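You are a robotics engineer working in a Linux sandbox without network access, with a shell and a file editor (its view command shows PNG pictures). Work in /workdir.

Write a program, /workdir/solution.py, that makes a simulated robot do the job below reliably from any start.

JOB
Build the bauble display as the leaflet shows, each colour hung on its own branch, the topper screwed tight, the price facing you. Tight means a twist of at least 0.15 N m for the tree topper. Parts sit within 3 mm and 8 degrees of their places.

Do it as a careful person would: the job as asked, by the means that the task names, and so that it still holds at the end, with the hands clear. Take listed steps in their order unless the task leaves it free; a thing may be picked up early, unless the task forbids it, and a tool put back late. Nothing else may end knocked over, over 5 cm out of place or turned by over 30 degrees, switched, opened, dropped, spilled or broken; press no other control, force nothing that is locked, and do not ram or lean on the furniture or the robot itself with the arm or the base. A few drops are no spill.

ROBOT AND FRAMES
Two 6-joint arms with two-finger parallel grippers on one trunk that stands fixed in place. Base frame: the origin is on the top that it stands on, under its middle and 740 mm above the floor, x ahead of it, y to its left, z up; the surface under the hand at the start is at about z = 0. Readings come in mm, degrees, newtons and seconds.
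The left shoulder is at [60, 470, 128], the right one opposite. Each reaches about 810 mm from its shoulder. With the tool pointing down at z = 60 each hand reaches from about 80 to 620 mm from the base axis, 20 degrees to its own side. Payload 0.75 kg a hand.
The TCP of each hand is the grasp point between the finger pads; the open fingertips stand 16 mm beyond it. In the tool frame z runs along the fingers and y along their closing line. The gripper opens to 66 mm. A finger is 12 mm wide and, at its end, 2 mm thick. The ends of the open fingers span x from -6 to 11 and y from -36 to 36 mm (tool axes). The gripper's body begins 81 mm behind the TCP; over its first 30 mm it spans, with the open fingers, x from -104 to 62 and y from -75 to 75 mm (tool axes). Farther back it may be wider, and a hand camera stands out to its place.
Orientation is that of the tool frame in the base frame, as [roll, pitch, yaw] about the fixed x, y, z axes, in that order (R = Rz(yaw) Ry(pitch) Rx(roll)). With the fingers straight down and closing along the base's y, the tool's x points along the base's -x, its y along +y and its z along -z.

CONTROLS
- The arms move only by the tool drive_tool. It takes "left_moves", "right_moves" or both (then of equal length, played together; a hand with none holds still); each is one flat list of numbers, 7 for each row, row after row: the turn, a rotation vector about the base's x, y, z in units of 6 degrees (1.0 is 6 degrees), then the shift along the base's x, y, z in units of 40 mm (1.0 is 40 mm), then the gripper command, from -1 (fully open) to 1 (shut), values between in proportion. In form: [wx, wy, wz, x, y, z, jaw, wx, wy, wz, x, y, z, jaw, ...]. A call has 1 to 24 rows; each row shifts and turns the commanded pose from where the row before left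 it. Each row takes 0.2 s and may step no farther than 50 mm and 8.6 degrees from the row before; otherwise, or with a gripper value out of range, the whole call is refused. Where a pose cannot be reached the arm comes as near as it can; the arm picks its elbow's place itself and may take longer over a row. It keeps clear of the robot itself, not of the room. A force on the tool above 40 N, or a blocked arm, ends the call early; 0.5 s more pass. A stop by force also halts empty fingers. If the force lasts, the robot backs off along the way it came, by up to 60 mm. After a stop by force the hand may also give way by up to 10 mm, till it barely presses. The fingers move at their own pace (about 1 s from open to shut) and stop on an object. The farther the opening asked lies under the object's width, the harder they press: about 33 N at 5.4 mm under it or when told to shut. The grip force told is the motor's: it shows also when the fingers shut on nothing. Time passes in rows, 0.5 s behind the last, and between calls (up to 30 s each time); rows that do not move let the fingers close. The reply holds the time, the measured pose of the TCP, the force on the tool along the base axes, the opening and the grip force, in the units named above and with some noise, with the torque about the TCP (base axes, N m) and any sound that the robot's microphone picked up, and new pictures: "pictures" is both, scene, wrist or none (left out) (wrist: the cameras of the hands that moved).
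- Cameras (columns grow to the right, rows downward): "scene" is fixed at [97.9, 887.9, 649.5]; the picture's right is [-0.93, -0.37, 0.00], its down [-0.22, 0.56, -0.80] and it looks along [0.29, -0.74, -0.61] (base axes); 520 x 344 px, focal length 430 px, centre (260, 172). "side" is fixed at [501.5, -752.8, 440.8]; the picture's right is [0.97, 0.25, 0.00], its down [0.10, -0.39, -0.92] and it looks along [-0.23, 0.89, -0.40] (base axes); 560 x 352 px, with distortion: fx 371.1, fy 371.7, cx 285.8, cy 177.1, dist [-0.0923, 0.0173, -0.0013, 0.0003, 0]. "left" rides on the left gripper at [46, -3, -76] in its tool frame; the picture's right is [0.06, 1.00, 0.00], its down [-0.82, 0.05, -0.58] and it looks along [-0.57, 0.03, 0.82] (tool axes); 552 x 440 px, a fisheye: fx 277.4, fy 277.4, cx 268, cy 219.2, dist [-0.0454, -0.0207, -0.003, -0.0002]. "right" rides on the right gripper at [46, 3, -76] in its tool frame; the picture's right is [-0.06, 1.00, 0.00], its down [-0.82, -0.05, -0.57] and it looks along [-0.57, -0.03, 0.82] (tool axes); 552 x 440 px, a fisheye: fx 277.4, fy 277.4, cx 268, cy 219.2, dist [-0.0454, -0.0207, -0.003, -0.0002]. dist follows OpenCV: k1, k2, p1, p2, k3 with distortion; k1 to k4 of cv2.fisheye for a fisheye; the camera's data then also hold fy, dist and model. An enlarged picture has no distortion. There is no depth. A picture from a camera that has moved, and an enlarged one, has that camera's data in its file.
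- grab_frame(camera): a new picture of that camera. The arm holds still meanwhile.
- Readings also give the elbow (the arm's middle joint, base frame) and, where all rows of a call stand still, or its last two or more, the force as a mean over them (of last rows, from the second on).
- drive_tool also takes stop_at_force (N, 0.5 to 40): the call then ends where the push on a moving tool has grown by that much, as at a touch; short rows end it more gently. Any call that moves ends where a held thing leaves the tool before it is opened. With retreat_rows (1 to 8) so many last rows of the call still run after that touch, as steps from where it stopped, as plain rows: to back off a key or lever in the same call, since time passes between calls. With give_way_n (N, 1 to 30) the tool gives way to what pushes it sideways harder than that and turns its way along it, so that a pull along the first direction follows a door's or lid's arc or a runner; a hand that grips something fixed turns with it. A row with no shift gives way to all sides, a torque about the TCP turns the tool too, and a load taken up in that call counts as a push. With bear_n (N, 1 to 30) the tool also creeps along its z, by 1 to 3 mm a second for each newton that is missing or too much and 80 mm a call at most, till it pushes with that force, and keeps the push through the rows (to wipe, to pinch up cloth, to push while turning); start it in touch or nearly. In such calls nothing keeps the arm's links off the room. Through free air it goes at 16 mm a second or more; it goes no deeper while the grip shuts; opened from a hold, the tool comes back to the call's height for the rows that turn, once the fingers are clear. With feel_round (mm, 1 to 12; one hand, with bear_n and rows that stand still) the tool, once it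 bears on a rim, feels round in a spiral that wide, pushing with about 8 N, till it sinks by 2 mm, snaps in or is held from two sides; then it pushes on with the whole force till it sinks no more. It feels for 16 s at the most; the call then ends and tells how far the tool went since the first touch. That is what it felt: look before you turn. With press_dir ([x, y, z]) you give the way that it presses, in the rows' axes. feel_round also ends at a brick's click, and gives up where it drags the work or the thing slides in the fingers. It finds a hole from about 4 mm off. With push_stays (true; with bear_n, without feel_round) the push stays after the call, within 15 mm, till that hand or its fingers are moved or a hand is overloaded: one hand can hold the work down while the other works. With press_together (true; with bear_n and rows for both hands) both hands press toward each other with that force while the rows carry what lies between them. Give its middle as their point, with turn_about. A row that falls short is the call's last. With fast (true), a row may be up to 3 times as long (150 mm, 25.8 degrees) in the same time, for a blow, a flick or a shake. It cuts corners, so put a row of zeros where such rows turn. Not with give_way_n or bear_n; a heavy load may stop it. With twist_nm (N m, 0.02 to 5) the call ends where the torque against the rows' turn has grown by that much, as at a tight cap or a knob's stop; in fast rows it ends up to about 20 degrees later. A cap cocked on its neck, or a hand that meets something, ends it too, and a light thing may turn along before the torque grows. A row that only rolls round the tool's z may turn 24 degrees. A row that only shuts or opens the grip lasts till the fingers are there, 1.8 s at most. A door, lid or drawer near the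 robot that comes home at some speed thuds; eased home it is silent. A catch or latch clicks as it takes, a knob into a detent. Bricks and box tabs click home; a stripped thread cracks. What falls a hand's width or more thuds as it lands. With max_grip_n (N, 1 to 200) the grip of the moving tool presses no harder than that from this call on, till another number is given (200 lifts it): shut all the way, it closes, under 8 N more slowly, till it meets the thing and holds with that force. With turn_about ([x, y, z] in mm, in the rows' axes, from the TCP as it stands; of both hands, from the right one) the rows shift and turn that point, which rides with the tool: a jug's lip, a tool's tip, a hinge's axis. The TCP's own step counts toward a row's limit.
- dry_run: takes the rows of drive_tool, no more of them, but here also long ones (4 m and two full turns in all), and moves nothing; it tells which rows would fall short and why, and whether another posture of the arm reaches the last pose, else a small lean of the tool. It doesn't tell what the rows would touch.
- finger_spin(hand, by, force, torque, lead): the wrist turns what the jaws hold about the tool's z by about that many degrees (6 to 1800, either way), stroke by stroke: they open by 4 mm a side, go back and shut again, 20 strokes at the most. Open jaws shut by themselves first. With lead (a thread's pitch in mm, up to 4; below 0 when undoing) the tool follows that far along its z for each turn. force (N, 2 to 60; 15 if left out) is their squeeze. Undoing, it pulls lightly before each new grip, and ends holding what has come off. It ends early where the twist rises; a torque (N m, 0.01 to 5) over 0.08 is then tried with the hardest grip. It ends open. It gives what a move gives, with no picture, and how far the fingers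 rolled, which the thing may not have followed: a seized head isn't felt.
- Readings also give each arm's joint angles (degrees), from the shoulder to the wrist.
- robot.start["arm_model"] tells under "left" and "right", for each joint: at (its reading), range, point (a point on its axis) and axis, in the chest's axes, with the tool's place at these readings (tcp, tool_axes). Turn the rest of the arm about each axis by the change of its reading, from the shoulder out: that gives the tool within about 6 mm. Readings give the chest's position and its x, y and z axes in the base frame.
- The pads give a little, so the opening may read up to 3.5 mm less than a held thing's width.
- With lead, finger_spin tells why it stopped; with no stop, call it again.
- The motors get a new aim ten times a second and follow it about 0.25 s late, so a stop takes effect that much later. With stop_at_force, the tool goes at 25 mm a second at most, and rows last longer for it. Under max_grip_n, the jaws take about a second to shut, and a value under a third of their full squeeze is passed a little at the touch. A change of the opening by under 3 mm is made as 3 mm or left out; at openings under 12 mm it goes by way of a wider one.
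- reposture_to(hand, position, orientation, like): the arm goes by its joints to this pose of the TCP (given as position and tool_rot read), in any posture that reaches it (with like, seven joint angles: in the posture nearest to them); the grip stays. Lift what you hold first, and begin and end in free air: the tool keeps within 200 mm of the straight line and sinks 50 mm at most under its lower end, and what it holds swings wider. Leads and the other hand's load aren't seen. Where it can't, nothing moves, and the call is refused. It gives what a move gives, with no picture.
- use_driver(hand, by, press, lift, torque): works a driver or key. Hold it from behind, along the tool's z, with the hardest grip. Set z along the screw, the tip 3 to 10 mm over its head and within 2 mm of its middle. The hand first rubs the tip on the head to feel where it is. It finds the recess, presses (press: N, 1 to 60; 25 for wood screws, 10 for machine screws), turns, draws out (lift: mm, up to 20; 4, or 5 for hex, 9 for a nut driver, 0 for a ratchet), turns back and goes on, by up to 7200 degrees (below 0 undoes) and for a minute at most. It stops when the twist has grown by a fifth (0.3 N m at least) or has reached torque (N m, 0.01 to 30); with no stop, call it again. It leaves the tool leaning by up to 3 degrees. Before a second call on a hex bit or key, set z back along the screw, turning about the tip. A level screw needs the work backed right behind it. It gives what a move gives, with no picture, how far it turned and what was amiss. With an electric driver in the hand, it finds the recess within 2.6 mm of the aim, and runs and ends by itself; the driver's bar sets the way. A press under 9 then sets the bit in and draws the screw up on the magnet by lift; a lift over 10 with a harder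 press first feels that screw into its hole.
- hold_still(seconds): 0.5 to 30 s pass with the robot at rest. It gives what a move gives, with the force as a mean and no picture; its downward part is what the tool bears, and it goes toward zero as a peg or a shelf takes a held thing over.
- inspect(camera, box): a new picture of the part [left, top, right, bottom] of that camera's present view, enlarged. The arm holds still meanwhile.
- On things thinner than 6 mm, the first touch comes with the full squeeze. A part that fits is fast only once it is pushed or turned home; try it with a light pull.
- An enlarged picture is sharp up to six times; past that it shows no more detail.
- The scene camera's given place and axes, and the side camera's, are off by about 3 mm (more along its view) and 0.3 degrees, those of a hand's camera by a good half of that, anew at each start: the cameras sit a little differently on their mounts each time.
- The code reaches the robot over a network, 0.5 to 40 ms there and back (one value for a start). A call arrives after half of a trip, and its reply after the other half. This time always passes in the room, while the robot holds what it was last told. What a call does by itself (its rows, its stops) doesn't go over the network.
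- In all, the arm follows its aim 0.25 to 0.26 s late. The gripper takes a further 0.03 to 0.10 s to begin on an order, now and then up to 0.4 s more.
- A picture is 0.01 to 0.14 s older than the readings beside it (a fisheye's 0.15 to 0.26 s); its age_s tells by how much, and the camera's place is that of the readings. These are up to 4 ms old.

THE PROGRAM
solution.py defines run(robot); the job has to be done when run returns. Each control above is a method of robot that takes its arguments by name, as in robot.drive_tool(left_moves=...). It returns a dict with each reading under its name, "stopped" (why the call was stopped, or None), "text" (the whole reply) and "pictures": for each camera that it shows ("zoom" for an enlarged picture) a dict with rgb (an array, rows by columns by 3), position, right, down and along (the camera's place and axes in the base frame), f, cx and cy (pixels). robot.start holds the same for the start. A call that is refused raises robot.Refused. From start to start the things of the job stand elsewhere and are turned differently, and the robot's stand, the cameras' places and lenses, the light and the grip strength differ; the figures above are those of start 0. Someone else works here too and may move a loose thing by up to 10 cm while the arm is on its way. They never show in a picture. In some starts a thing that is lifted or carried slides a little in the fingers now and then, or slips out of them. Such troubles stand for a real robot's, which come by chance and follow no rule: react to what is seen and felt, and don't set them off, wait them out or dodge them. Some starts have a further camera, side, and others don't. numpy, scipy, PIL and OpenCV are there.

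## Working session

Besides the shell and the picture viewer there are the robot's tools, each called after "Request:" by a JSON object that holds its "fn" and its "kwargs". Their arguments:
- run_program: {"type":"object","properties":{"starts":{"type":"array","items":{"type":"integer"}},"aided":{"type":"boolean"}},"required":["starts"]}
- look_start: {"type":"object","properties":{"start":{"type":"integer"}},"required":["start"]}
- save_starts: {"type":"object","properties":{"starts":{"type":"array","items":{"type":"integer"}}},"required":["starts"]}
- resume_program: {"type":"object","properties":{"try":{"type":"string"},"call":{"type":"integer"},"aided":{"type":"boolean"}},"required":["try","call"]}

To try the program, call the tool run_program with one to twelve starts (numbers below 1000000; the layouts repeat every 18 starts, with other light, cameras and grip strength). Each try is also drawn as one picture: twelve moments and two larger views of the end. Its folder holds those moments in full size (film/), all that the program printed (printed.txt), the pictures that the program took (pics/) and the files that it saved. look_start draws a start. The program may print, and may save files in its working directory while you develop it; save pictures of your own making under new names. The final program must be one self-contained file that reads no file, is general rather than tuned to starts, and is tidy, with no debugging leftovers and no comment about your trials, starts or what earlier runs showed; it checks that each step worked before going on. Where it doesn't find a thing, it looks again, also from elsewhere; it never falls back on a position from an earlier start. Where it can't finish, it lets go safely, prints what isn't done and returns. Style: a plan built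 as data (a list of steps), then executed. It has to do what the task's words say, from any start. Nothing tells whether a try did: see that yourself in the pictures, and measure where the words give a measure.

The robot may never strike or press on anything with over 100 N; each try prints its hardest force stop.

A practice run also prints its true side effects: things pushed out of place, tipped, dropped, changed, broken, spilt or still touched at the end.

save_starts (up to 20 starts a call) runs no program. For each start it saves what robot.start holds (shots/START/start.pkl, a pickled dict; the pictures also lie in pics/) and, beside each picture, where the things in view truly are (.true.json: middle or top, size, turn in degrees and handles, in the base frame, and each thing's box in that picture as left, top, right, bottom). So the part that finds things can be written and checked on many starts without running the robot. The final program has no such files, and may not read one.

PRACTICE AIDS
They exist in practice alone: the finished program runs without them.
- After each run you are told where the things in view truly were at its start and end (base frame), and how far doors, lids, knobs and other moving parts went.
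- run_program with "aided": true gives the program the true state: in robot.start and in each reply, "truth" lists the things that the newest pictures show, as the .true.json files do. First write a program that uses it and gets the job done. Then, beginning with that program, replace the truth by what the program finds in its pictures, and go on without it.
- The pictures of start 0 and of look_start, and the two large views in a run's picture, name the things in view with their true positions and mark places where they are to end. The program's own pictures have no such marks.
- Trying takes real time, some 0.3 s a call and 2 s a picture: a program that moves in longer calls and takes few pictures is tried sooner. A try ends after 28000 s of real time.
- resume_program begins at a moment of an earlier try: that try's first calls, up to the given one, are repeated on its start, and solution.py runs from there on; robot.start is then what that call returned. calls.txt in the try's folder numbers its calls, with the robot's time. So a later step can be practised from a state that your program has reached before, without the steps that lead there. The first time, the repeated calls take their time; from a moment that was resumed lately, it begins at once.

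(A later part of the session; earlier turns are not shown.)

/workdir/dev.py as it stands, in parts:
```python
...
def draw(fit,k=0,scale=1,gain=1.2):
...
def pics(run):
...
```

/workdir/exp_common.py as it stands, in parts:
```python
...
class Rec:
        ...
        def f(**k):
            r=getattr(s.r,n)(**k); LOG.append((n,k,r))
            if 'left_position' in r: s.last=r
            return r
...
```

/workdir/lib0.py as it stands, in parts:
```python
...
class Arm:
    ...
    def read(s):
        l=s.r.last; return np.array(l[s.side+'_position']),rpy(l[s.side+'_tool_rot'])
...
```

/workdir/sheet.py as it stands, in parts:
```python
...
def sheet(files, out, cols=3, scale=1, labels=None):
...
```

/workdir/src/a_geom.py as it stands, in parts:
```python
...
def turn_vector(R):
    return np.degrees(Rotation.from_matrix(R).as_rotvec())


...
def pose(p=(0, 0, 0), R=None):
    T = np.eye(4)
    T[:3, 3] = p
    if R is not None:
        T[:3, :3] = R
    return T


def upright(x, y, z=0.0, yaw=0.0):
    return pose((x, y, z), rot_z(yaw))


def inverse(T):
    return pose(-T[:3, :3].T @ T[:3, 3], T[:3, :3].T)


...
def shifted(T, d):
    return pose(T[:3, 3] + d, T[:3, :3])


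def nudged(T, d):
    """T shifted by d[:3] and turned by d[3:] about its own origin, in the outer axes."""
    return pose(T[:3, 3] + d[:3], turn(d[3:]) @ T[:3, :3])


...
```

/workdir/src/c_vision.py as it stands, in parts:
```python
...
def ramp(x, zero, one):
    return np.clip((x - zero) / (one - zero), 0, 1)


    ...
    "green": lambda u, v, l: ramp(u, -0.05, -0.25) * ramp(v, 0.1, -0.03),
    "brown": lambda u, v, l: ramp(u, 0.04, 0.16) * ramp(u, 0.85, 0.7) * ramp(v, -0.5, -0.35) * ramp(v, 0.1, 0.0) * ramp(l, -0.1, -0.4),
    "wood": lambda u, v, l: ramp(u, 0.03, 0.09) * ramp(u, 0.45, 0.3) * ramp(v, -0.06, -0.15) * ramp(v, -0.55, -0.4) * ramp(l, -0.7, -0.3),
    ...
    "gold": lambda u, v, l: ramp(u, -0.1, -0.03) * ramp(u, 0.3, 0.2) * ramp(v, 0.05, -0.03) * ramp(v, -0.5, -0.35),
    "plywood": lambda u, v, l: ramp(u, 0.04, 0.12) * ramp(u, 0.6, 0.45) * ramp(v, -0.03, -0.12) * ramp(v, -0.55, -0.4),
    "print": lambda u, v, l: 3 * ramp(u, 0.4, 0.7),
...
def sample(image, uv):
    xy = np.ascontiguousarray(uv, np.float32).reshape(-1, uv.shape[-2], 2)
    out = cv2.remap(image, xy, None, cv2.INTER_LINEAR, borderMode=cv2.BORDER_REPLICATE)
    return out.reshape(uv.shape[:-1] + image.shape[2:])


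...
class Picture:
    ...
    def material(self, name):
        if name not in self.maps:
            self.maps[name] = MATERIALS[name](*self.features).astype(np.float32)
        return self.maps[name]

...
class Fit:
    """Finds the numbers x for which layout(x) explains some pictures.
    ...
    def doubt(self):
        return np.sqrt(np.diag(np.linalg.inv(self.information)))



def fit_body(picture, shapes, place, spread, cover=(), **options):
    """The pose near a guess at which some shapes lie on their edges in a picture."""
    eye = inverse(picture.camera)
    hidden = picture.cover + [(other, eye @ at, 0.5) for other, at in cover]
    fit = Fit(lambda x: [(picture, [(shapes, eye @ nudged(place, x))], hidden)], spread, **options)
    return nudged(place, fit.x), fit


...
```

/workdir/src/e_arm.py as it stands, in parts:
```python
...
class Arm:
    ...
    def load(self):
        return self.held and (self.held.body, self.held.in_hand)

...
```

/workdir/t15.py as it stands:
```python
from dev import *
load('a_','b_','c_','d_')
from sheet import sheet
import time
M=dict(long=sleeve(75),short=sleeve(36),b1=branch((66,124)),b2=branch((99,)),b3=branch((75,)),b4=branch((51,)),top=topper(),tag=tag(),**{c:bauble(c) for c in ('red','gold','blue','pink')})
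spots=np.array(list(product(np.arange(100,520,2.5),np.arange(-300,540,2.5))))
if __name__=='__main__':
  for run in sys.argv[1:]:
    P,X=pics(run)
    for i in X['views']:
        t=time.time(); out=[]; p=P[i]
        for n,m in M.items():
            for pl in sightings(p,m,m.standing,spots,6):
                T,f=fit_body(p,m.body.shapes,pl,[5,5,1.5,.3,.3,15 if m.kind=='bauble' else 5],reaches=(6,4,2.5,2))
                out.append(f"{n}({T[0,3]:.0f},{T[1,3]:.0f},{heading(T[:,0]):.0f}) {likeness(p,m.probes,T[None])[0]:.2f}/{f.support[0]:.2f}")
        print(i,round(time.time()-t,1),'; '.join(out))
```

```bash
cd /workdir && python - <<'E'
import re
s=open('src/c_vision.py').read()
s=s.replace('''    xy = np.ascontiguousarray(uv, np.float32).reshape(-1, uv.shape[-2], 2)
    out = cv2.remap(image, xy, None, cv2.INTER_LINEAR, borderMode=cv2.BORDER_REPLICATE)
    return out.reshape(uv.shape[:-1] + image.shape[2:])
''','''    xy = np.ascontiguousarray(uv, np.float32).reshape(-1, uv.shape[-2], 2)
    out = [cv2.remap(image, xy[k:k + 30000], None, cv2.INTER_LINEAR, borderMode=cv2.BORDER_REPLICATE) for k in range(0, len(xy), 30000)]
    return np.concatenate(out).reshape(uv.shape[:-1] + image.shape[2:])
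''')
open('src/c_vision.py','w').write(s)
E
python t15.py 010_start0; cat sheet.py zs.py t12.py; ls runs
```

```text
9 1.1 long(249,388,0) 0.97/0.12; long(298,386,0) 0.89/0.12; long(260,450,-0) 0.87/0.04; long(271,385,0) 0.81/0.04; long(308,440,0) 0.78/0.13; long(315,385,-0) 0.68/0.12; short(259,387,0) 0.95/0.09; short(432,341,0) 0.84/0.28; short(307,386,0) 0.95/0.12; short(262,453,-0) 0.87/0.09; short(376,444,0) 0.89/0.12; short(445,377,0) 0.85/0.26; top(250,371,1) 0.34/0.18; top(318,342,-0) 0.31/0.13; top(276,496,-1) 0.26/0.12; top(258,425,-0) 0.32/0.34; top(331,414,-0) 0.45/0.10; top(401,459,0) 0.29/0.09; tag(267,438,112) 1.00/0.32; tag(272,418,90) 1.00/0.23; tag(274,430,-91) 0.93/0.23; tag(278,497,170) 0.99/0.43; tag(320,367,98) 0.78/0.41; tag(330,408,37) 1.00/0.38; red(267,482,79) 0.65/0.33; red(315,415,86) 0.40/0.43; red(440,453,91) 0.67/0.30; red(306,357,83) 0.43/0.60; gold(384,463,81) 0.78/0.76; gold(248,370,82) 0.65/0.31; gold(254,386,101) 0.41/0.23; gold(418,383,90) 0.35/0.10; gold(409,360,89) 0.11/0.15; gold(388,345,91) 0.21/0.10; blue(365,347,81) 0.34/0.54; blue(325,473,80) 0.48/0.43; pink(374,405,80) 0.41/0.47; pink(257,421,79) 0.30/0.19
10 1.1 long(371,444,-0) 0.85/0.19; long(270,452,-0) 0.75/0.12; long(328,442,0) 0.73/0.05; long(406,475,0) 0.68/0.10; long(364,479,-0) 0.70/0.15; long(293,488,0) 0.64/0.06; short(361,271,0) 1.00/0.90; short(407,262,0) 1.00/0.87; short(440,368,0) 0.89/0.25; short(434,340,-0) 0.86/0.27; short(269,445,0) 0.82/0.22; short(385,431,-0) 0.84/0.23; top(250,406,-0) 0.32/0.12; top(399,448,-0) 0.43/0.10; top(323,391,-0) 0.43/0.13; top(330,469,0) 0.23/0.10; top(269,469,-0) 0.09/0.10; tag(264,468,-39) 0.95/0.21; tag(279,468,1) 0.95/0.29; tag(318,399,-1) 0.95/0.26; tag(333,402,-100) 0.86/0.43; tag(436,356,80) 0.70/0.70; tag(390,399,98) 0.88/0.55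; red(269,484,82) 0.61/0.35; red(445,453,81) 0.55/0.54; red(318,411,79) 0.40/0.44; red(308,356,81) 0.40/0.42; gold(385,468,85) 0.75/0.29; gold(253,401,90) 0.28/0.24; gold(432,395,90) 0.56/0.11; gold(401,457,91) 0.26/0.21; gold(327,442,90) 0.32/0.14; gold(367,488,89) 0.21/0.17; blue(328,476,84) 0.56/0.22; pink(260,426,78) 0.30/0.32; pink(377,404,81) 0.27/0.47
11 1.3 long(298,380,-0) 0.89/0.13; long(359,271,0) 0.89/0.60; long(242,387,-0) 0.90/0.07; long(267,351,0) 0.77/0.19; long(272,377,-0) 0.79/0.07; long(321,383,-0) 0.70/0.19; short(359,271,0) 0.99/0.85; short(310,385,-0) 0.98/0.10; short(251,389,0) 0.95/0.08; short(364,379,-0) 0.92/0.08; short(280,346,0) 0.89/0.10; short(299,381,0) 0.91/0.14; b4(364,-49,-1) 0.70/0.81; b4(328,-103,-1) 0.35/0.23; top(362,21,0) 0.89/0.71; top(369,11,0) 0.84/0.29; top(440,92,-0) 0.66/0.17; top(422,108,0) 0.60/0.14; top(449,72,-0) 0.61/0.12; top(404,125,0) 0.48/0.14; tag(312,367,151) 0.95/0.35; tag(318,349,71) 0.87/0.40; tag(314,339,-153) 0.78/0.37; tag(255,426,139) 0.87/0.34; tag(258,405,29) 0.76/0.32; tag(290,339,145) 0.53/0.31; red(306,353,81) 0.42/0.39; gold(250,360,95) 0.71/0.26; gold(339,61,92) 0.71/0.22; gold(357,42,92) 0.38/0.35; gold(322,68,89) 0.24/0.21; gold(446,78,90) 0.54/0.24; gold(369,11,90) 0.31/0.29; blue(366,338,90) 0.34/0.29; pink(260,423,90) 0.27/0.15
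12 1.9 long(440,-13,0) 1.00/0.92; long(453,-24,-0) 0.86/0.42; long(425,-2,-0) 0.82/0.30; long(472,-39,-0) 0.65/0.14; long(404,15,0) 0.36/0.16; long(350,262,0) 0.38/0.28; short(441,-14,0) 1.00/0.58; short(462,-32,-0) 1.00/0.42; short(475,-45,-0) 1.00/0.50; short(481,-51,0) 0.95/0.25; short(354,265,-0) 0.73/0.29; short(500,-68,0) 0.53/0.09; b2(368,-163,174) 0.65/0.92; b2(371,-142,158) 0.11/0.11; b2(351,-109,177) 0.38/0.73; b3(351,-109,177) 0.86/0.86; b3(390,-165,174) 0.38/0.44; b3(368,-163,174) 0.25/0.81; b3(325,-249,11) 0.37/0.58; b3(367,-53,-2) 0.36/0.59; b4(367,-53,-2) 1.00/0.80; b4(351,-109,177) 0.36/0.73; b4(350,-244,10) 0.44/0.36; b4(374,-110,177) 0.32/0.32; b4(330,-108,-2) 0.38/0.30; b4(415,-168,174) 0.32/0.31; top(365,17,-0) 0.92/0.67; top(358,30,0) 0.54/0.15; top(375,-2,-0) 0.45/0.11; gold(339,49,88) 0.72/0.21; gold(353,33,94) 0.64/0.22; gold(345,20,90) 0.49/0.09
13 1.9 long(443,-13,1) 1.00/0.94; long(437,4,-0) 0.84/0.27; long(447,-28,-0) 0.87/0.47; long(453,-55,0) 0.66/0.23; long(434,23,0) 0.60/0.19; long(462,-73,-0) 0.51/0.16; short(445,-20,-0) 1.00/0.44; short(453,-44,-0) 1.00/0.33; short(455,-62,-0) 1.00/0.44; short(459,-79,0) 0.89/0.14; short(440,0,-0) 0.89/0.21; short(473,-65,0) 0.48/0.00; b2(370,-163,174) 0.72/0.83; b2(375,-136,158) 0.21/0.16; b3(370,-163,174) 0.49/0.75; b3(353,-109,177) 0.42/0.77; b3(343,-245,13) 0.31/0.55; b3(369,-51,-2) 0.29/0.56; b4(369,-52,-1) 0.63/0.63; b4(321,-253,12) 0.40/0.44; b4(353,-109,177) 0.19/0.68; b4(351,-246,12) 0.22/0.45; top(407,-125,-0) 1.00/0.13; top(366,19,-0) 0.92/0.58; top(405,-93,-0) 0.97/0.15; top(401,-73,-0) 0.89/0.12; top(409,-148,0) 0.90/0.21; top(387,11,-0) 0.92/0.10; gold(361,53,82) 0.68/0.21; gold(393,56,98) 0.26/0.27; gold(380,60,95) 0.29/0.29; gold(372,38,93) 0.25/0.19; gold(402,-1,99) 0.22/0.28; gold(395,-107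,95) 0.20/0.27
18 1.8 long(444,-21,0) 0.95/0.70; long(429,-32,0) 0.80/0.30; long(466,-3,0) 0.80/0.32; long(485,12,-0) 0.62/0.25; long(414,-48,-0) 0.42/0.17; short(455,-12,0) 1.00/0.37; short(480,11,0) 0.98/0.55; short(483,13,0) 0.97/0.53; short(435,-27,0) 0.85/0.17; short(501,30,0) 0.72/0.10; b1(340,-257,11) 0.65/0.66; b2(372,-172,174) 0.97/0.76; b2(339,-257,12) 0.46/0.58; b2(354,-118,-3) 0.31/0.54; b3(354,-118,-2) 1.00/0.68; b3(372,-172,175) 0.39/0.68; b3(351,-169,174) 0.38/0.34; b3(370,-62,-2) 0.32/0.59; b4(370,-62,-2) 0.99/0.67; b4(354,-118,179) 0.36/0.59; b4(338,-117,-2) 0.00/0.22; b4(326,-260,12) 0.37/0.34; top(367,10,-0) 0.88/0.72; top(361,-5,-0) 0.55/0.19; top(380,28,-0) 0.46/0.18; top(391,52,0) 0.33/0.27; gold(346,-19,88) 0.72/0.22; gold(363,-10,90) 0.57/0.19; gold(370,17,91) 0.35/0.29
19 1.9 long(446,-14,0) 0.99/0.75; long(452,0,-0) 0.86/0.38; long(436,-33,-0) 0.82/0.28; long(461,22,-0) 0.67/0.31; long(471,39,-0) 0.53/0.23; long(431,-53,0) 0.47/0.22; short(446,-14,0) 1.00/0.56; short(458,14,-0) 1.00/0.40; short(466,33,-0) 0.99/0.63; short(468,36,-0) 0.98/0.55; short(480,59,0) 0.71/0.10; short(435,-35,-0) 0.53/0.11; b1(342,-252,11) 1.00/0.66; b2(374,-166,174) 0.44/0.75; b2(342,-252,12) 0.50/0.53; b2(357,-112,-2) 0.38/0.53; b2(372,-57,97) 0.11/0.21; b3(357,-112,-1) 1.00/0.69; b3(351,-250,11) 0.34/0.40; b3(332,-254,12) 0.37/0.38; b3(373,-56,-1) 0.38/0.49; b4(372,-56,-1) 1.00/0.66; b4(327,-255,11) 0.50/0.40; b4(356,-249,11) 0.56/0.44; b4(357,-112,-2) 0.47/0.63; b4(381,-113,179) 0.25/0.21; top(370,17,0) 0.81/0.56; top(368,2,-0) 0.68/0.27; top(375,37,-0) 0.55/0.16; top(369,-21,-0) 0.38/0.14; top(378,60,-0) 0.34/0.08; gold(363,-21,95) 0.84/0.24; gold(362,-44,84) 0.69/0.16; gold(370,-1,88) 0.40/0.24
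20 1.3 long(447,-13,0) 0.61/1.00; long(367,269,0) 0.55/0.94; long(360,245,0) 0.54/0.21; long(462,-2,0) 0.47/0.79; long(426,-22,0) 0.47/0.05; long(359,222,0) 0.48/0.15; short(367,270,0) 0.99/0.90; short(369,283,0) 0.81/0.50; short(447,-13,0) 0.76/0.92; short(242,330,0) 0.73/0.00; short(467,2,0) 0.71/0.73; short(480,11,0) 0.62/0.75; b2(374,-165,174) 0.44/0.63; b2(356,-110,-2) 0.37/0.49; b3(356,-110,177) 1.00/0.78; b3(372,-54,-1) 0.35/0.54; b4(373,-54,-2) 1.00/0.71; b4(356,-110,-2) 0.50/0.61; top(370,19,0) 0.93/0.61; top(399,213,0) 0.57/0.12; top(419,241,0) 0.44/0.16; top(390,188,0) 0.41/0.12; top(385,41,0) 0.43/0.05; top(365,1,-0) 0.40/0.13; gold(364,-4,93) 0.68/0.10; gold(259,283,90) 0.33/0.31; gold(406,220,90) 0.46/0.19; gold(357,15,85) 0.35/0.17
import sys
from PIL import Image, ImageDraw
def sheet(files, out, cols=3, scale=1, labels=None):
    ims=[Image.open(f).convert('RGB') if isinstance(f,str) else Image.fromarray(f) for f in files]
    w=int(max(i.width for i in ims)*scale);h=int(max(i.height for i in ims)*scale)
    rows=(len(ims)+cols-1)//cols
    S=Image.new('RGB',(w*cols,h*rows))
    for k,i in enumerate(ims):
        i=i.resize((int(i.width*scale),int(i.height*scale)),Image.LANCZOS)
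        d=ImageDraw.Draw(i); d.text((3,3),str(labels[k]) if labels else (files[k][-40:] if isinstance(files[k],str) else str(k)),fill=(255,255,0))
        S.paste(i,((k%cols)*w,(k//cols)*h))
    S.save(out)
if __name__=='__main__':
    sheet(sys.argv[4:],sys.argv[1],int(sys.argv[2]),float(sys.argv[3]))
import pickle,sys,glob,numpy as np
from sheet import sheet
def zs(run,out,idx=None,cols=3,scale=1,kinds=('zoom',),gain=1):
    L=pickle.load(open(glob.glob(f'runs/{run}*/log.pkl')[0],'rb'))
    Z=[(i,c,p) for i,(n,k,r) in enumerate(L) for c,p in r.get('pictures',{}).items() if c in kinds and i>0]
    if idx is not None: Z=[Z[i] for i in idx if i<len(Z)]
    sheet([np.clip(p['rgb']*float(gain),0,255).astype(np.uint8) for i,c,p in Z],out,cols,scale,[f'{i} {c} f={p["f"]:.0f}' for i,c,p in Z])
from dev import *
load('a_','b_','c_','d_')
P,X=pics('012')
def ray(i,uv): p=P[i]; return p.camera[:3,3],p.camera[:3,:3]@p.rays(np.array(uv,float))[0]
def at(i,uv,z): o,d=ray(i,uv); return o+d*(z-o[2])/d[2]
def tri(*obs):
    A=[];b=[]
    for i,uv in obs: o,d=ray(i,uv); M=np.eye(3)-np.outer(d,d); A.append(M); b.append(M@o)
    return np.linalg.lstsq(np.vstack(A),np.hstack(b),rcond=None)[0]
def plane(i,uv,p,n): o,d=ray(i,uv); return o+d*((p-o)@n)/(d@n)
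if __name__=='__main__':
  for i,off,hub,beads in [(22,(1656,0),(1947,326),[(1789,369),(1832,356),(1869,344),(2030,295),(2073,282)]),(23,(0,552),(346,705),[(67,806),(115,788),(176,765),(229,745),(472,652)]),
     (22,(1656,0),(1917,436),[(1763,435),(1799,434),(2037,426),(2073,424)]),(23,(0,552),(338,972),[(189,977),(233,974),(446,956)]),(24,(552,552),(834,1000),[(704,1002),(757,997),(912,984),(968,979)]),(25,(1104,552),(1415,905),[(1197,914),(1285,906),(1546,879)])]:
    h=at(i,np.subtract(hub,off),14); print(i,[round(np.linalg.norm((at(i,np.subtract(b,off),7)-h)[:2]),1) for b in beads])
  c=[at(26,np.subtract(u,(1656,552)),14) for u in [(1800,845),(2018,709),(2173,880),(1961,994)]]; print('hub',[np.linalg.norm(c[k]-c[k-1]).round(2) for k in range(4)])
  c2=[at(26,np.subtract(u,(1656,552)),14) for u in [(1923,856),(1998,812),(2052,869),(1979,910)]]; print('hole',[np.linalg.norm(c2[k]-c2[k-1]).round(2) for k in range(4)])
  tip=tri((19,(300,521)),(20,(850-552,524)),(21,(1385-1104,524))); print('tip',tip)
  o,_=ray(20,(0,0)); n=unit((o-tip)*[1,1,0])
  for l,r in [((767,92),(905,92)),((767,140),(908,140)),((790,132),(880,132)),((752,180),(928,180)),((737,215),(941,215)),((742,252),(937,252)),((810,320),(882,320)),((797,348),(893,348)),((818,385),(873,385)),((843,524),(858,524))]:
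    a,b=plane(20,np.subtract(l,(552,0)),tip,n),plane(20,np.subtract(r,(552,0)),tip,n); print('topper r %.1f z %.1f'%(np.linalg.norm(a-b)/2,(a[2]+b[2])/2))
  # tag
  a=tri((9,(179,232)),(10,(727-552,161)),(11,(1351-1104,120))); b=tri((9,(356,128)),(10,(946-552,200)),(11,(1487-1104,254))); print('tab',a,b,np.linalg.norm(a-b))
  m=(a+b)/2; ex=unit(b-a); n=np.cross(ex,[0,0,1])
  for u in [(618,170),(600,300),(612,324),(1045,390),(1064,365),(1048,235),(1020,212),(650,150),(620,349),(1035,411)]: p=plane(10,np.subtract(u,(552,0)),m,n)-m; print('tag',u,round(p@ex,1),round(p[2],1))
  print('tray',at(10,(722-552,149),8),at(10,(953-552,189),8))
  B=tri((12,(297,698-552)),(13,(842-552,697-552)),(14,(1384-1104,698-552))); print('ball',B)
  for name,obs in dict(stem=[(12,(290,862)),(13,(836,861)),(14,(1375,860))],k1=[(12,(291,884)),(13,(837,884)),(14,(1376,884))],k2=[(12,(258,916)),(13,(804,914)),(14,(1353,912))],end=[(12,(319,1003)),(13,(866,1001)),(14,(1391,997))]).items():
    print(name,tri(*[(i,np.subtract(u,((i-12)*552,552))) for i,u in obs])-B)
002_start13
003_start13
004_start13
005_start0
006_start0
006_start13
006_start5
007_start13
008_start0
008_start6
009_start0
009_start6
010_start0
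010_start6
011_start0
012_start0
```

View /workdir/start0/pics/000_scene.png

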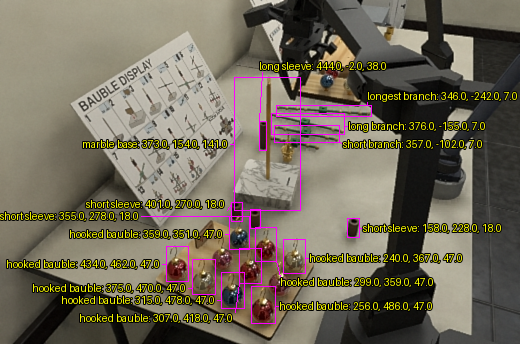

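```bash
cd /workdir && cat > t16.py <<'E'
from t15 import *
P,X=pics('010_start0'); Q,Y=pics('012')
ims=[np.clip(p.colour*1.2,0,255).astype(np.uint8) for p in (P[9],P[10],P[11],Q[12],Q[13],Q[10])]
sheet(ims,'v/a.png',3)
E
python t16.py
```

```text
(no output)
```

View /workdir/v/a.png

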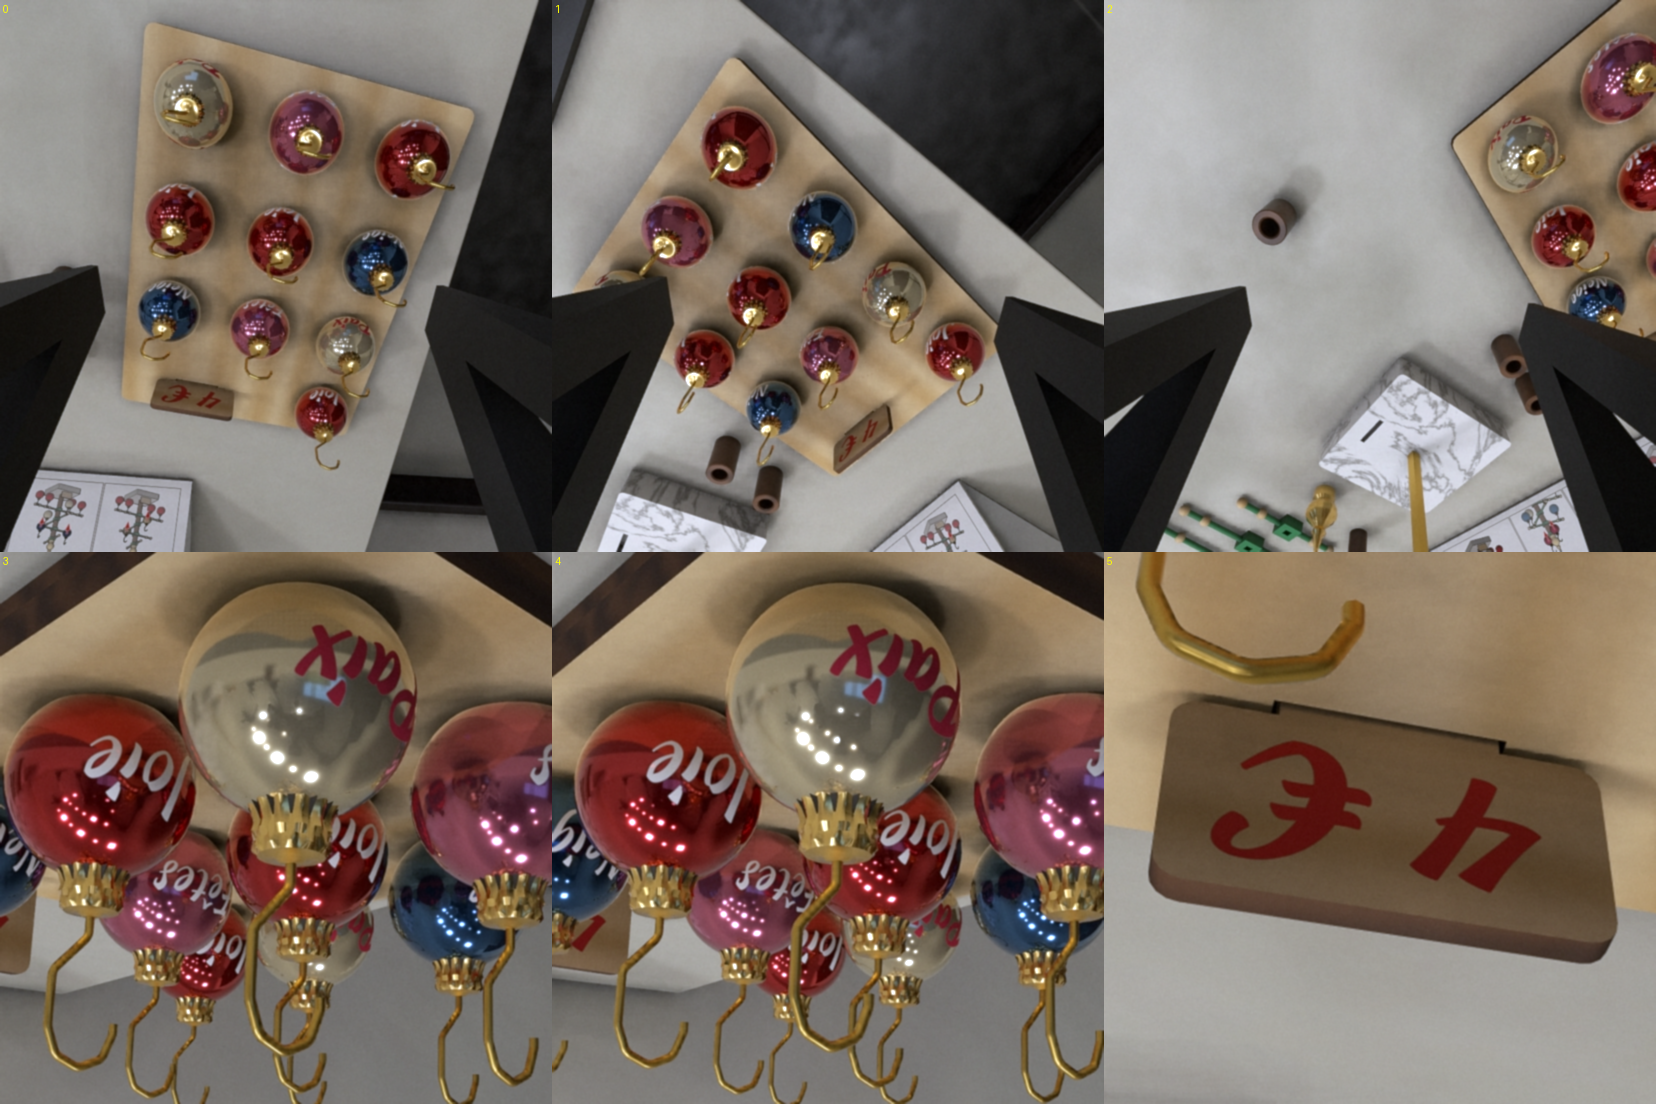

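```bash
cd /workdir && cat > t16.py <<'E'
from t15 import *
P,X=pics('010_start0'); Q,Y=pics('010_start6')
ims=[]
for p in (P[9],Q[Y['views'][0]],Q[Y['views'][1]]):
    ims.append(np.clip(p.colour*1.2,0,255).astype(np.uint8))
    ims.append((np.dstack([p.material('red'),p.material('pink'),p.material('blue')])*255).astype(np.uint8))
    ims.append((np.dstack([p.material('brass'),p.material('gold'),p.material('plywood')])*255).astype(np.uint8))
    u,v,l=p.features
    ims.append(np.clip(np.dstack([u*200+60,u*0+(l+1.5)*100,-v*300+60]),0,255).astype(np.uint8))
sheet(ims,'v/a.png',4,0.8)
E
python t16.py
```

```text
(no output)
```

View /workdir/v/a.png

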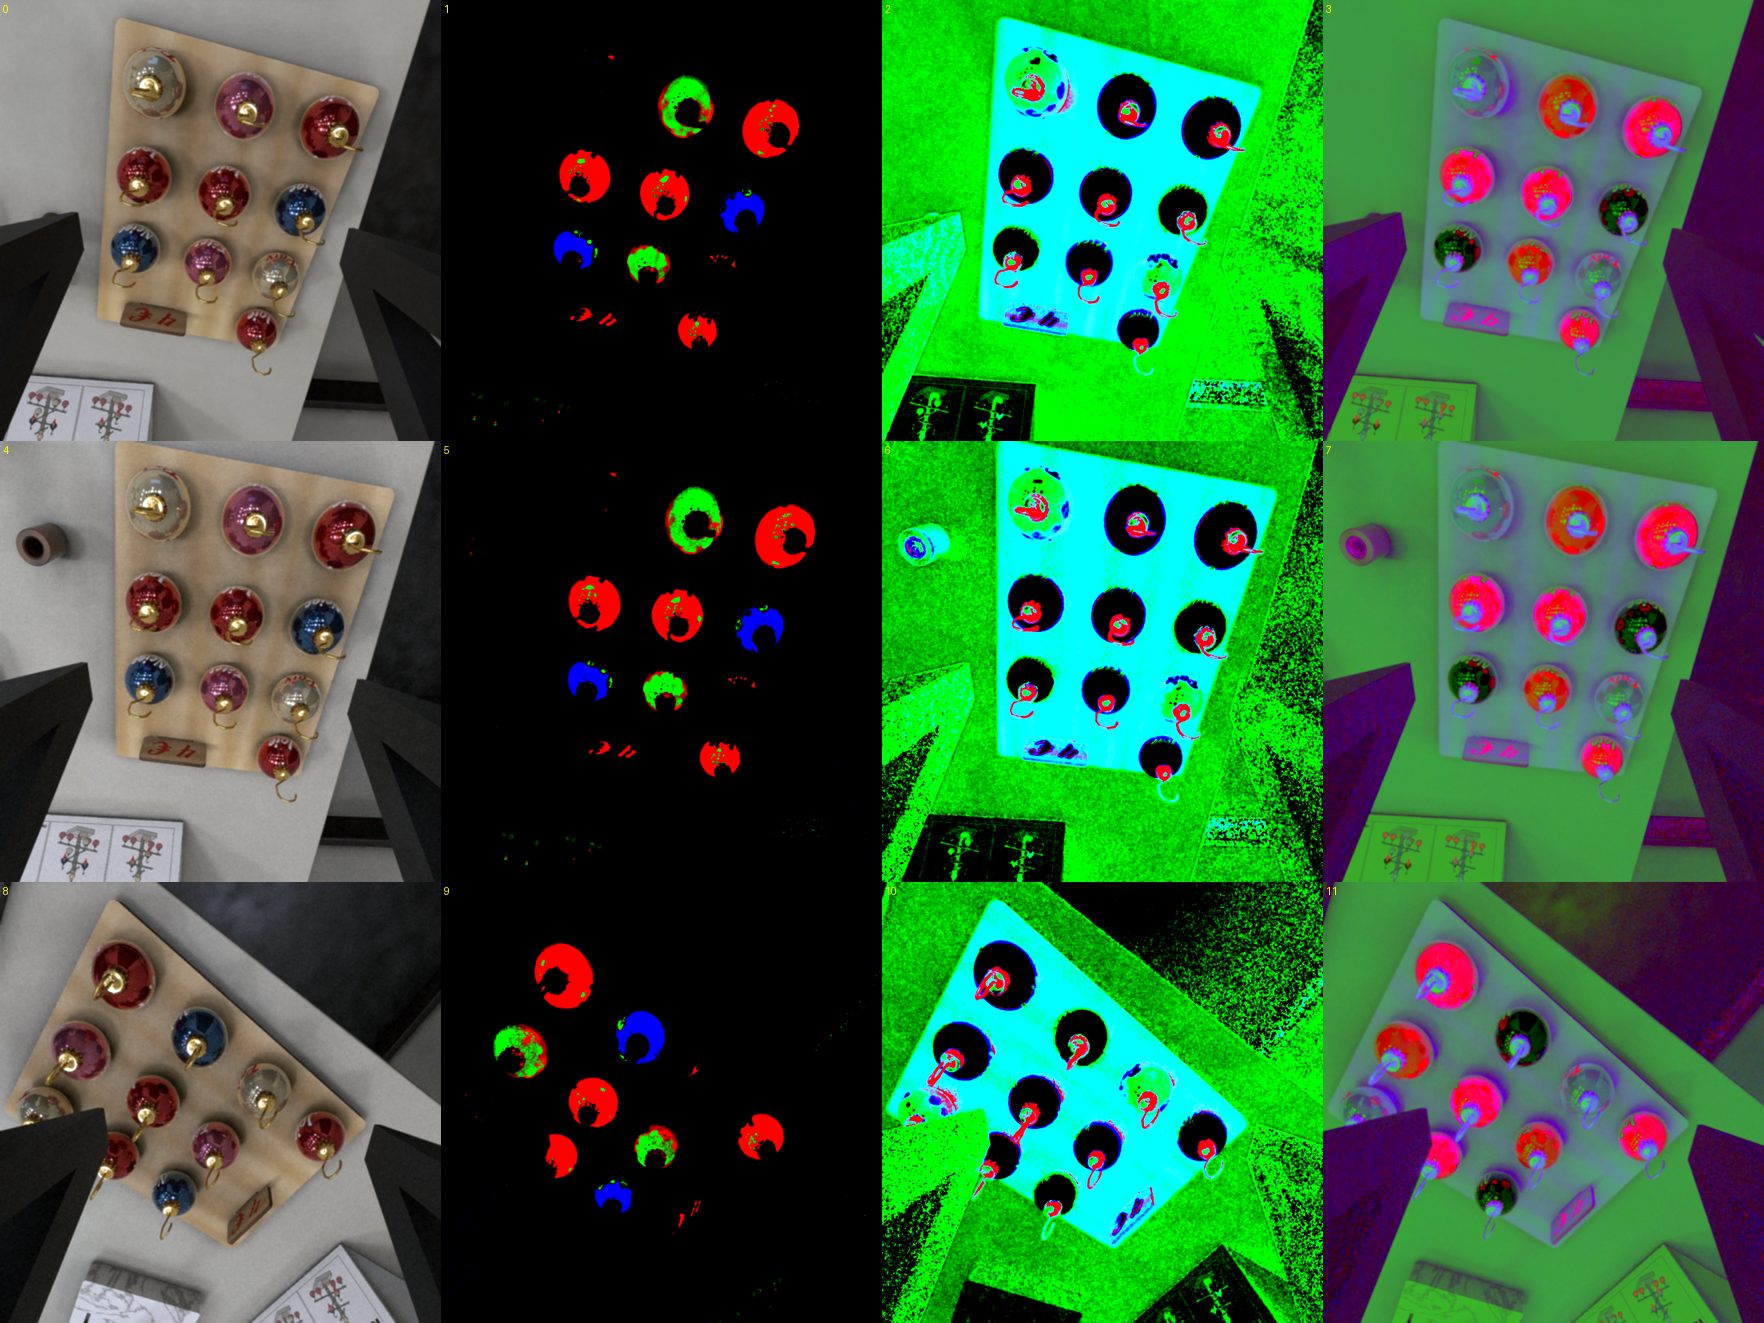

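```bash
cd /workdir && cat > t16.py <<'E'
from t15 import *
P,X=pics('010_start0'); Q,Y=pics('010_start6'); Z,_=pics('012')
def st(n,p,u,v,r=4):
    print(n.ljust(10),*['%.2f±%.2f'%(f[v-r:v+r,u-r:u+r].mean(),f[v-r:v+r,u-r:u+r].std()) for f in p.features])
p=P[9]
st('gold',p,190,85);st('gold',p,215,115);st('gold',p,332,345);st('tray',p,260,80);st('tray',p,240,215);st('tray sh',p,238,110,2);st('tag',p,160,390,3);st('tag',p,225,400,3);st('table',p,60,150)
p=Q[Y['views'][0]]
st('gold',p,205,65);st('gold',p,360,320);st('tray',p,260,60);st('tray',p,240,215);st('tag',p,190,385,3);st('sleeve',p,72,130,3);st('sleeve top',p,40,112,2)
p=P[10]; st('sleeve',p,170,450,3);st('sleeve',p,215,480,3)
p=P[11]; st('sleeve',p,178,207,3);st('sleeve top',p,153,226,2); st('topper',p,220,510,3)
p=Z[10]; st('tag',p,90,250);st('tag',p,470,350);st('tag edge',p,270,355,3);st('tray',p,400,100);st('tray',p,520,330);st('hook',p,150,115,3); st('print',p,150,200,3)
p=Z[12]; st('gold',p,270,150);st('gold',p,370,190);st('gold',p,300,45);st('tray',p,150,90);st('cap',p,290,275,12);st('hook',p,255,420,2)
E
python t16.py
```

```text
gold       0.04±0.02 -0.08±0.05 -0.21±0.20
gold       0.13±0.04 -0.24±0.03 -0.55±0.08
gold       0.06±0.04 -0.13±0.06 -0.10±0.20
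tray       0.15±0.01 -0.22±0.01 -0.17±0.04
tray       0.15±0.01 -0.24±0.01 -0.49±0.02
tray sh    0.19±0.01 -0.33±0.02 -1.04±0.06
tag        0.22±0.01 -0.32±0.03 -0.69±0.02
tag        0.22±0.01 -0.30±0.01 -0.64±0.01
table      0.00±0.00 -0.02±0.00 0.04±0.01
gold       0.05±0.02 -0.14±0.05 -0.33±0.15
gold       0.04±0.01 -0.08±0.04 -0.05±0.13
tray       0.14±0.01 -0.21±0.01 -0.20±0.03
tray       0.15±0.01 -0.24±0.01 -0.53±0.10
tag        0.35±0.20 -0.33±0.07 -0.77±0.26
sleeve     0.18±0.01 -0.17±0.02 -1.15±0.02
sleeve top 0.18±0.03 -0.07±0.02 -0.63±0.13
sleeve     0.25±0.02 -0.20±0.02 -1.25±0.05
sleeve     0.27±0.02 -0.25±0.02 -1.44±0.04
sleeve     0.15±0.02 -0.13±0.01 -1.09±0.04
sleeve top 0.15±0.02 -0.05±0.03 -0.58±0.12
topper     0.22±0.02 -0.60±0.05 -0.73±0.12
tag        0.23±0.01 -0.36±0.02 -0.88±0.02
tag        0.21±0.01 -0.31±0.02 -0.78±0.02
tag edge   0.20±0.02 -0.24±0.02 -0.66±0.05
tray       0.17±0.00 -0.28±0.01 -0.28±0.01
tray       0.13±0.00 -0.24±0.00 -0.02±0.01
hook       0.24±0.04 -0.75±0.05 -0.81±0.02
print      0.27±0.10 -0.32±0.02 -0.84±0.10
gold       0.05±0.01 -0.16±0.01 -0.02±0.09
gold       0.08±0.01 -0.17±0.01 -0.25±0.07
gold       0.22±0.01 -0.45±0.01 -0.27±0.01
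tray       0.17±0.00 -0.29±0.01 0.11±0.02
cap        0.16±0.04 -0.50±0.10 0.12±0.25
hook       0.18±0.04 -0.60±0.25 -0.67±0.17
```

```bash
cd /workdir && python - <<'E'
s=open('src/c_vision.py').read()
a=s.index('    "brown":'); b=s.index('    "wood"')
s=s[:a]+'    "brown": lambda u, v, l: ramp(u, 0.04, 0.11) * ramp(u, 0.55, 0.4) * ramp(u + v, -0.08, -0.02) * ramp(v, 0.08, 0.0) * ramp(l, -0.1, -0.4),\n'+s[b:]
a=s.index('    "gold":'); b=s.index('    "plywood"')
s=s[:a]+'    "gold": lambda u, v, l: ramp(u, -0.05, 0.0) * ramp(u, 0.14, 0.09) * ramp(v, -0.03, -0.07) * ramp(v, -0.4, -0.3) * ramp(l, -1.2, -0.8),\n'+s[b:]
open('src/c_vision.py','w').write(s)
E
cat > t16.py <<'E'
from t15 import *
P,X=pics('012')
ims=[]
for i,n,T,sp in [(12,'gold',upright(243,360,27,90),15),(14,'gold',upright(243,360,27,90),15),(10,'tag',upright(436,356,0,-100),5),(9,'tag',upright(436,356,0,-100),5),(20,'top',upright(367,16,0,0),15),(26,'b2',upright(375,-167,7,174),5)]:
    T2,f=fit_body(P[i],M[n].body.shapes,T,[5,5,2,1,1,sp],slide=40,reaches=(14,10,6,4,2.5,2))
    print(i,n,T2[:3,3],turn_vector(T2[:3,:3]),f.support,f.doubt()); ims.append(draw(f))
sheet(ims,'v/a.png',3)
E
python t16.py
```

```text
12 gold [245.23 365.33  27.37] [ 0.68 -0.   79.03] [np.float64(0.4146981627296588)] [0.37 0.23 0.14 0.38 0.44 0.69]
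14 gold [245.72 363.7   26.83] [ 0.05  0.29 80.14] [np.float64(0.4576719576719577)] [0.34 0.41 0.13 0.56 0.33 0.47]
10 tag [431.38 357.7    0.41] [ -2.73   2.54 -99.18] [np.float64(0.512987012987013)] [0.13 0.08 0.17 0.2  0.13 0.22]
9 tag [431.29 361.68   2.68] [ -0.13   2.57 -97.74] [np.float64(0.621861152141802)] [0.15 0.28 0.32 0.18 0.15 0.16]
20 top [365.15  15.41   0.05] [-0.52  0.19  2.73] [np.float64(0.3333333333333333)] [0.17 0.39 0.45 0.39 0.2  1.72]
26 b2 [ 372.4  -166.76    6.01] [  0.1    0.78 174.79] [np.float64(0.2941952506596306)] [0.2  0.15 0.24 0.18 0.8  0.54]
```

View /workdir/v/a.png

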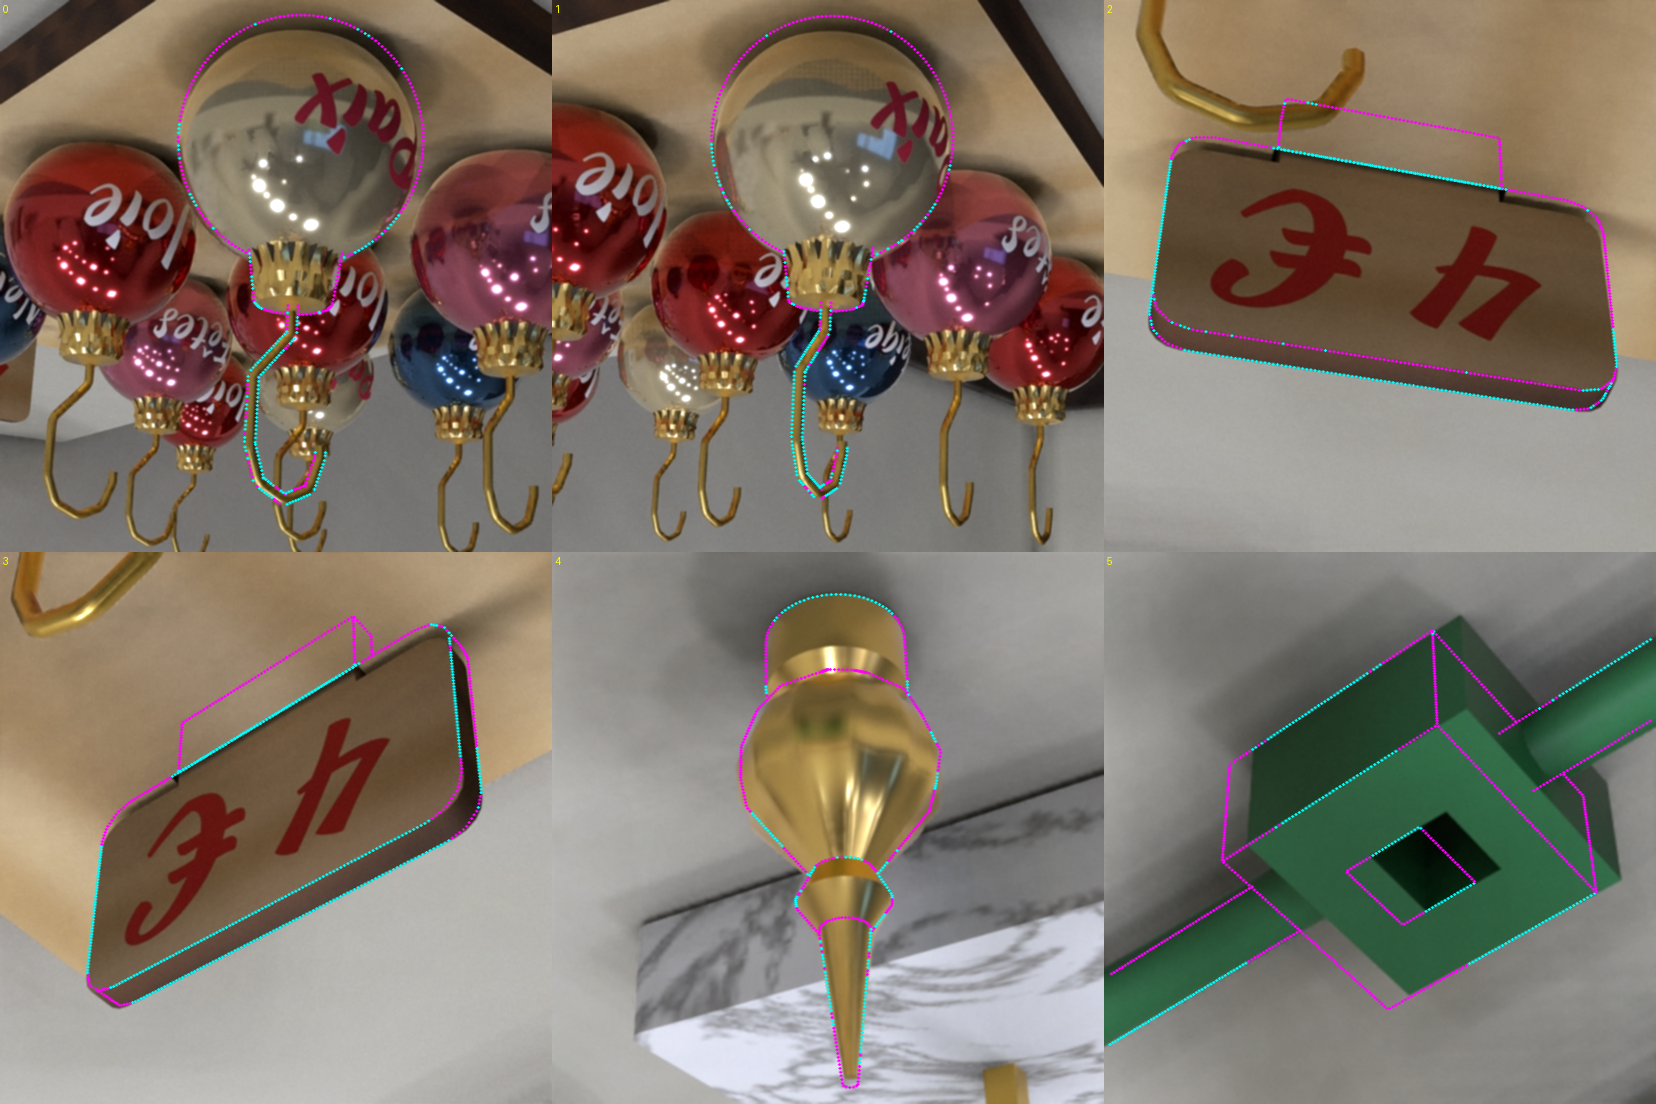

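```bash
cd /workdir && cat > t16.py <<'E'
from t15 import *
import json
P,X=pics('012')
print([ (t['name'],t['centre'],t['size']) for t in json.load(open('shots/0/pics/000_scene.true.json'))['things']][:16:2])
ims=[]
for n,T in [('gold',upright(245.3,364.7,27,80)),('red',upright(303,355,27,80)),('pink',upright(255,424,27,80))]:
    sh=M[n].body.shapes
    def layout(x):
        out=[]
        for k,i in enumerate((12,13,14)):
            p=P[i]; at=inverse(p.camera)@shifted(nudged(T,x[:6]),x[8+3*k:11+3*k])
            out.append((p,[(sh[:1],at),(sh[1:2],at@pose((0,0,x[6]))),(sh[2:],at@pose((0,0,x[7])))],[]))
        return out
    f=Fit(layout,[5,5,2,1,1,10,2,2]+[.7]*9,reaches=(24,18,14,10,6,4,2.5,2))
    print(n,f.x,np.round(f.support,2)); ims+= [draw(f,0),draw(f,2)]
sheet(ims,'v/a.png',3)
E
python t16.py
```

```text
[('marble base', [373.0, 154.0, 141.0], [130.0, 130.0, 283.0]), ('longest branch', [346.0, -242.0, 7.0], [282.0, 24.0, 14.0]), ('hooked bauble', [307.0, 418.0, 47.0], [40.0, 40.0, 80.0]), ('hooked bauble', [434.0, 462.0, 47.0], [40.0, 40.0, 80.0]), ('long branch', [376.0, -155.0, 7.0], [234.0, 24.0, 14.0]), ('hooked bauble', [375.0, 470.0, 47.0], [40.0, 40.0, 80.0]), ('short branch', [357.0, -102.0, 7.0], [186.0, 24.0, 14.0]), ('hooked bauble', [359.0, 351.0, 47.0], [40.0, 40.0, 80.0])]
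gold [ 4.11  2.65 -0.61  0.36 -0.33  1.05 -1.24  0.04  0.28  0.24  0.19  0.34 -0.35 -0.05 -0.54  0.17 -0.21] [0.7  0.27 0.55 0.78 0.39 0.64 0.69 0.45 0.75]
red [ 3.61  0.65  1.49 -0.16 -0.77 -1.34 -3.02 -1.73  0.01  0.34  0.34  0.2  -0.56 -0.21 -0.15  0.23  0.05] [0.32 0.4  0.93 0.2  0.54 0.93 0.24 0.41 0.92]
pink [ 1.57 -0.59 -0.01  0.1   0.1  -0.28 -1.79  0.03 -0.16  0.26  0.32  0.28 -0.3  -0.03 -0.09  0.03 -0.29] [0.19 0.54 0.8  0.18 0.52 0.66 0.14 0.43 0.9 ]
```

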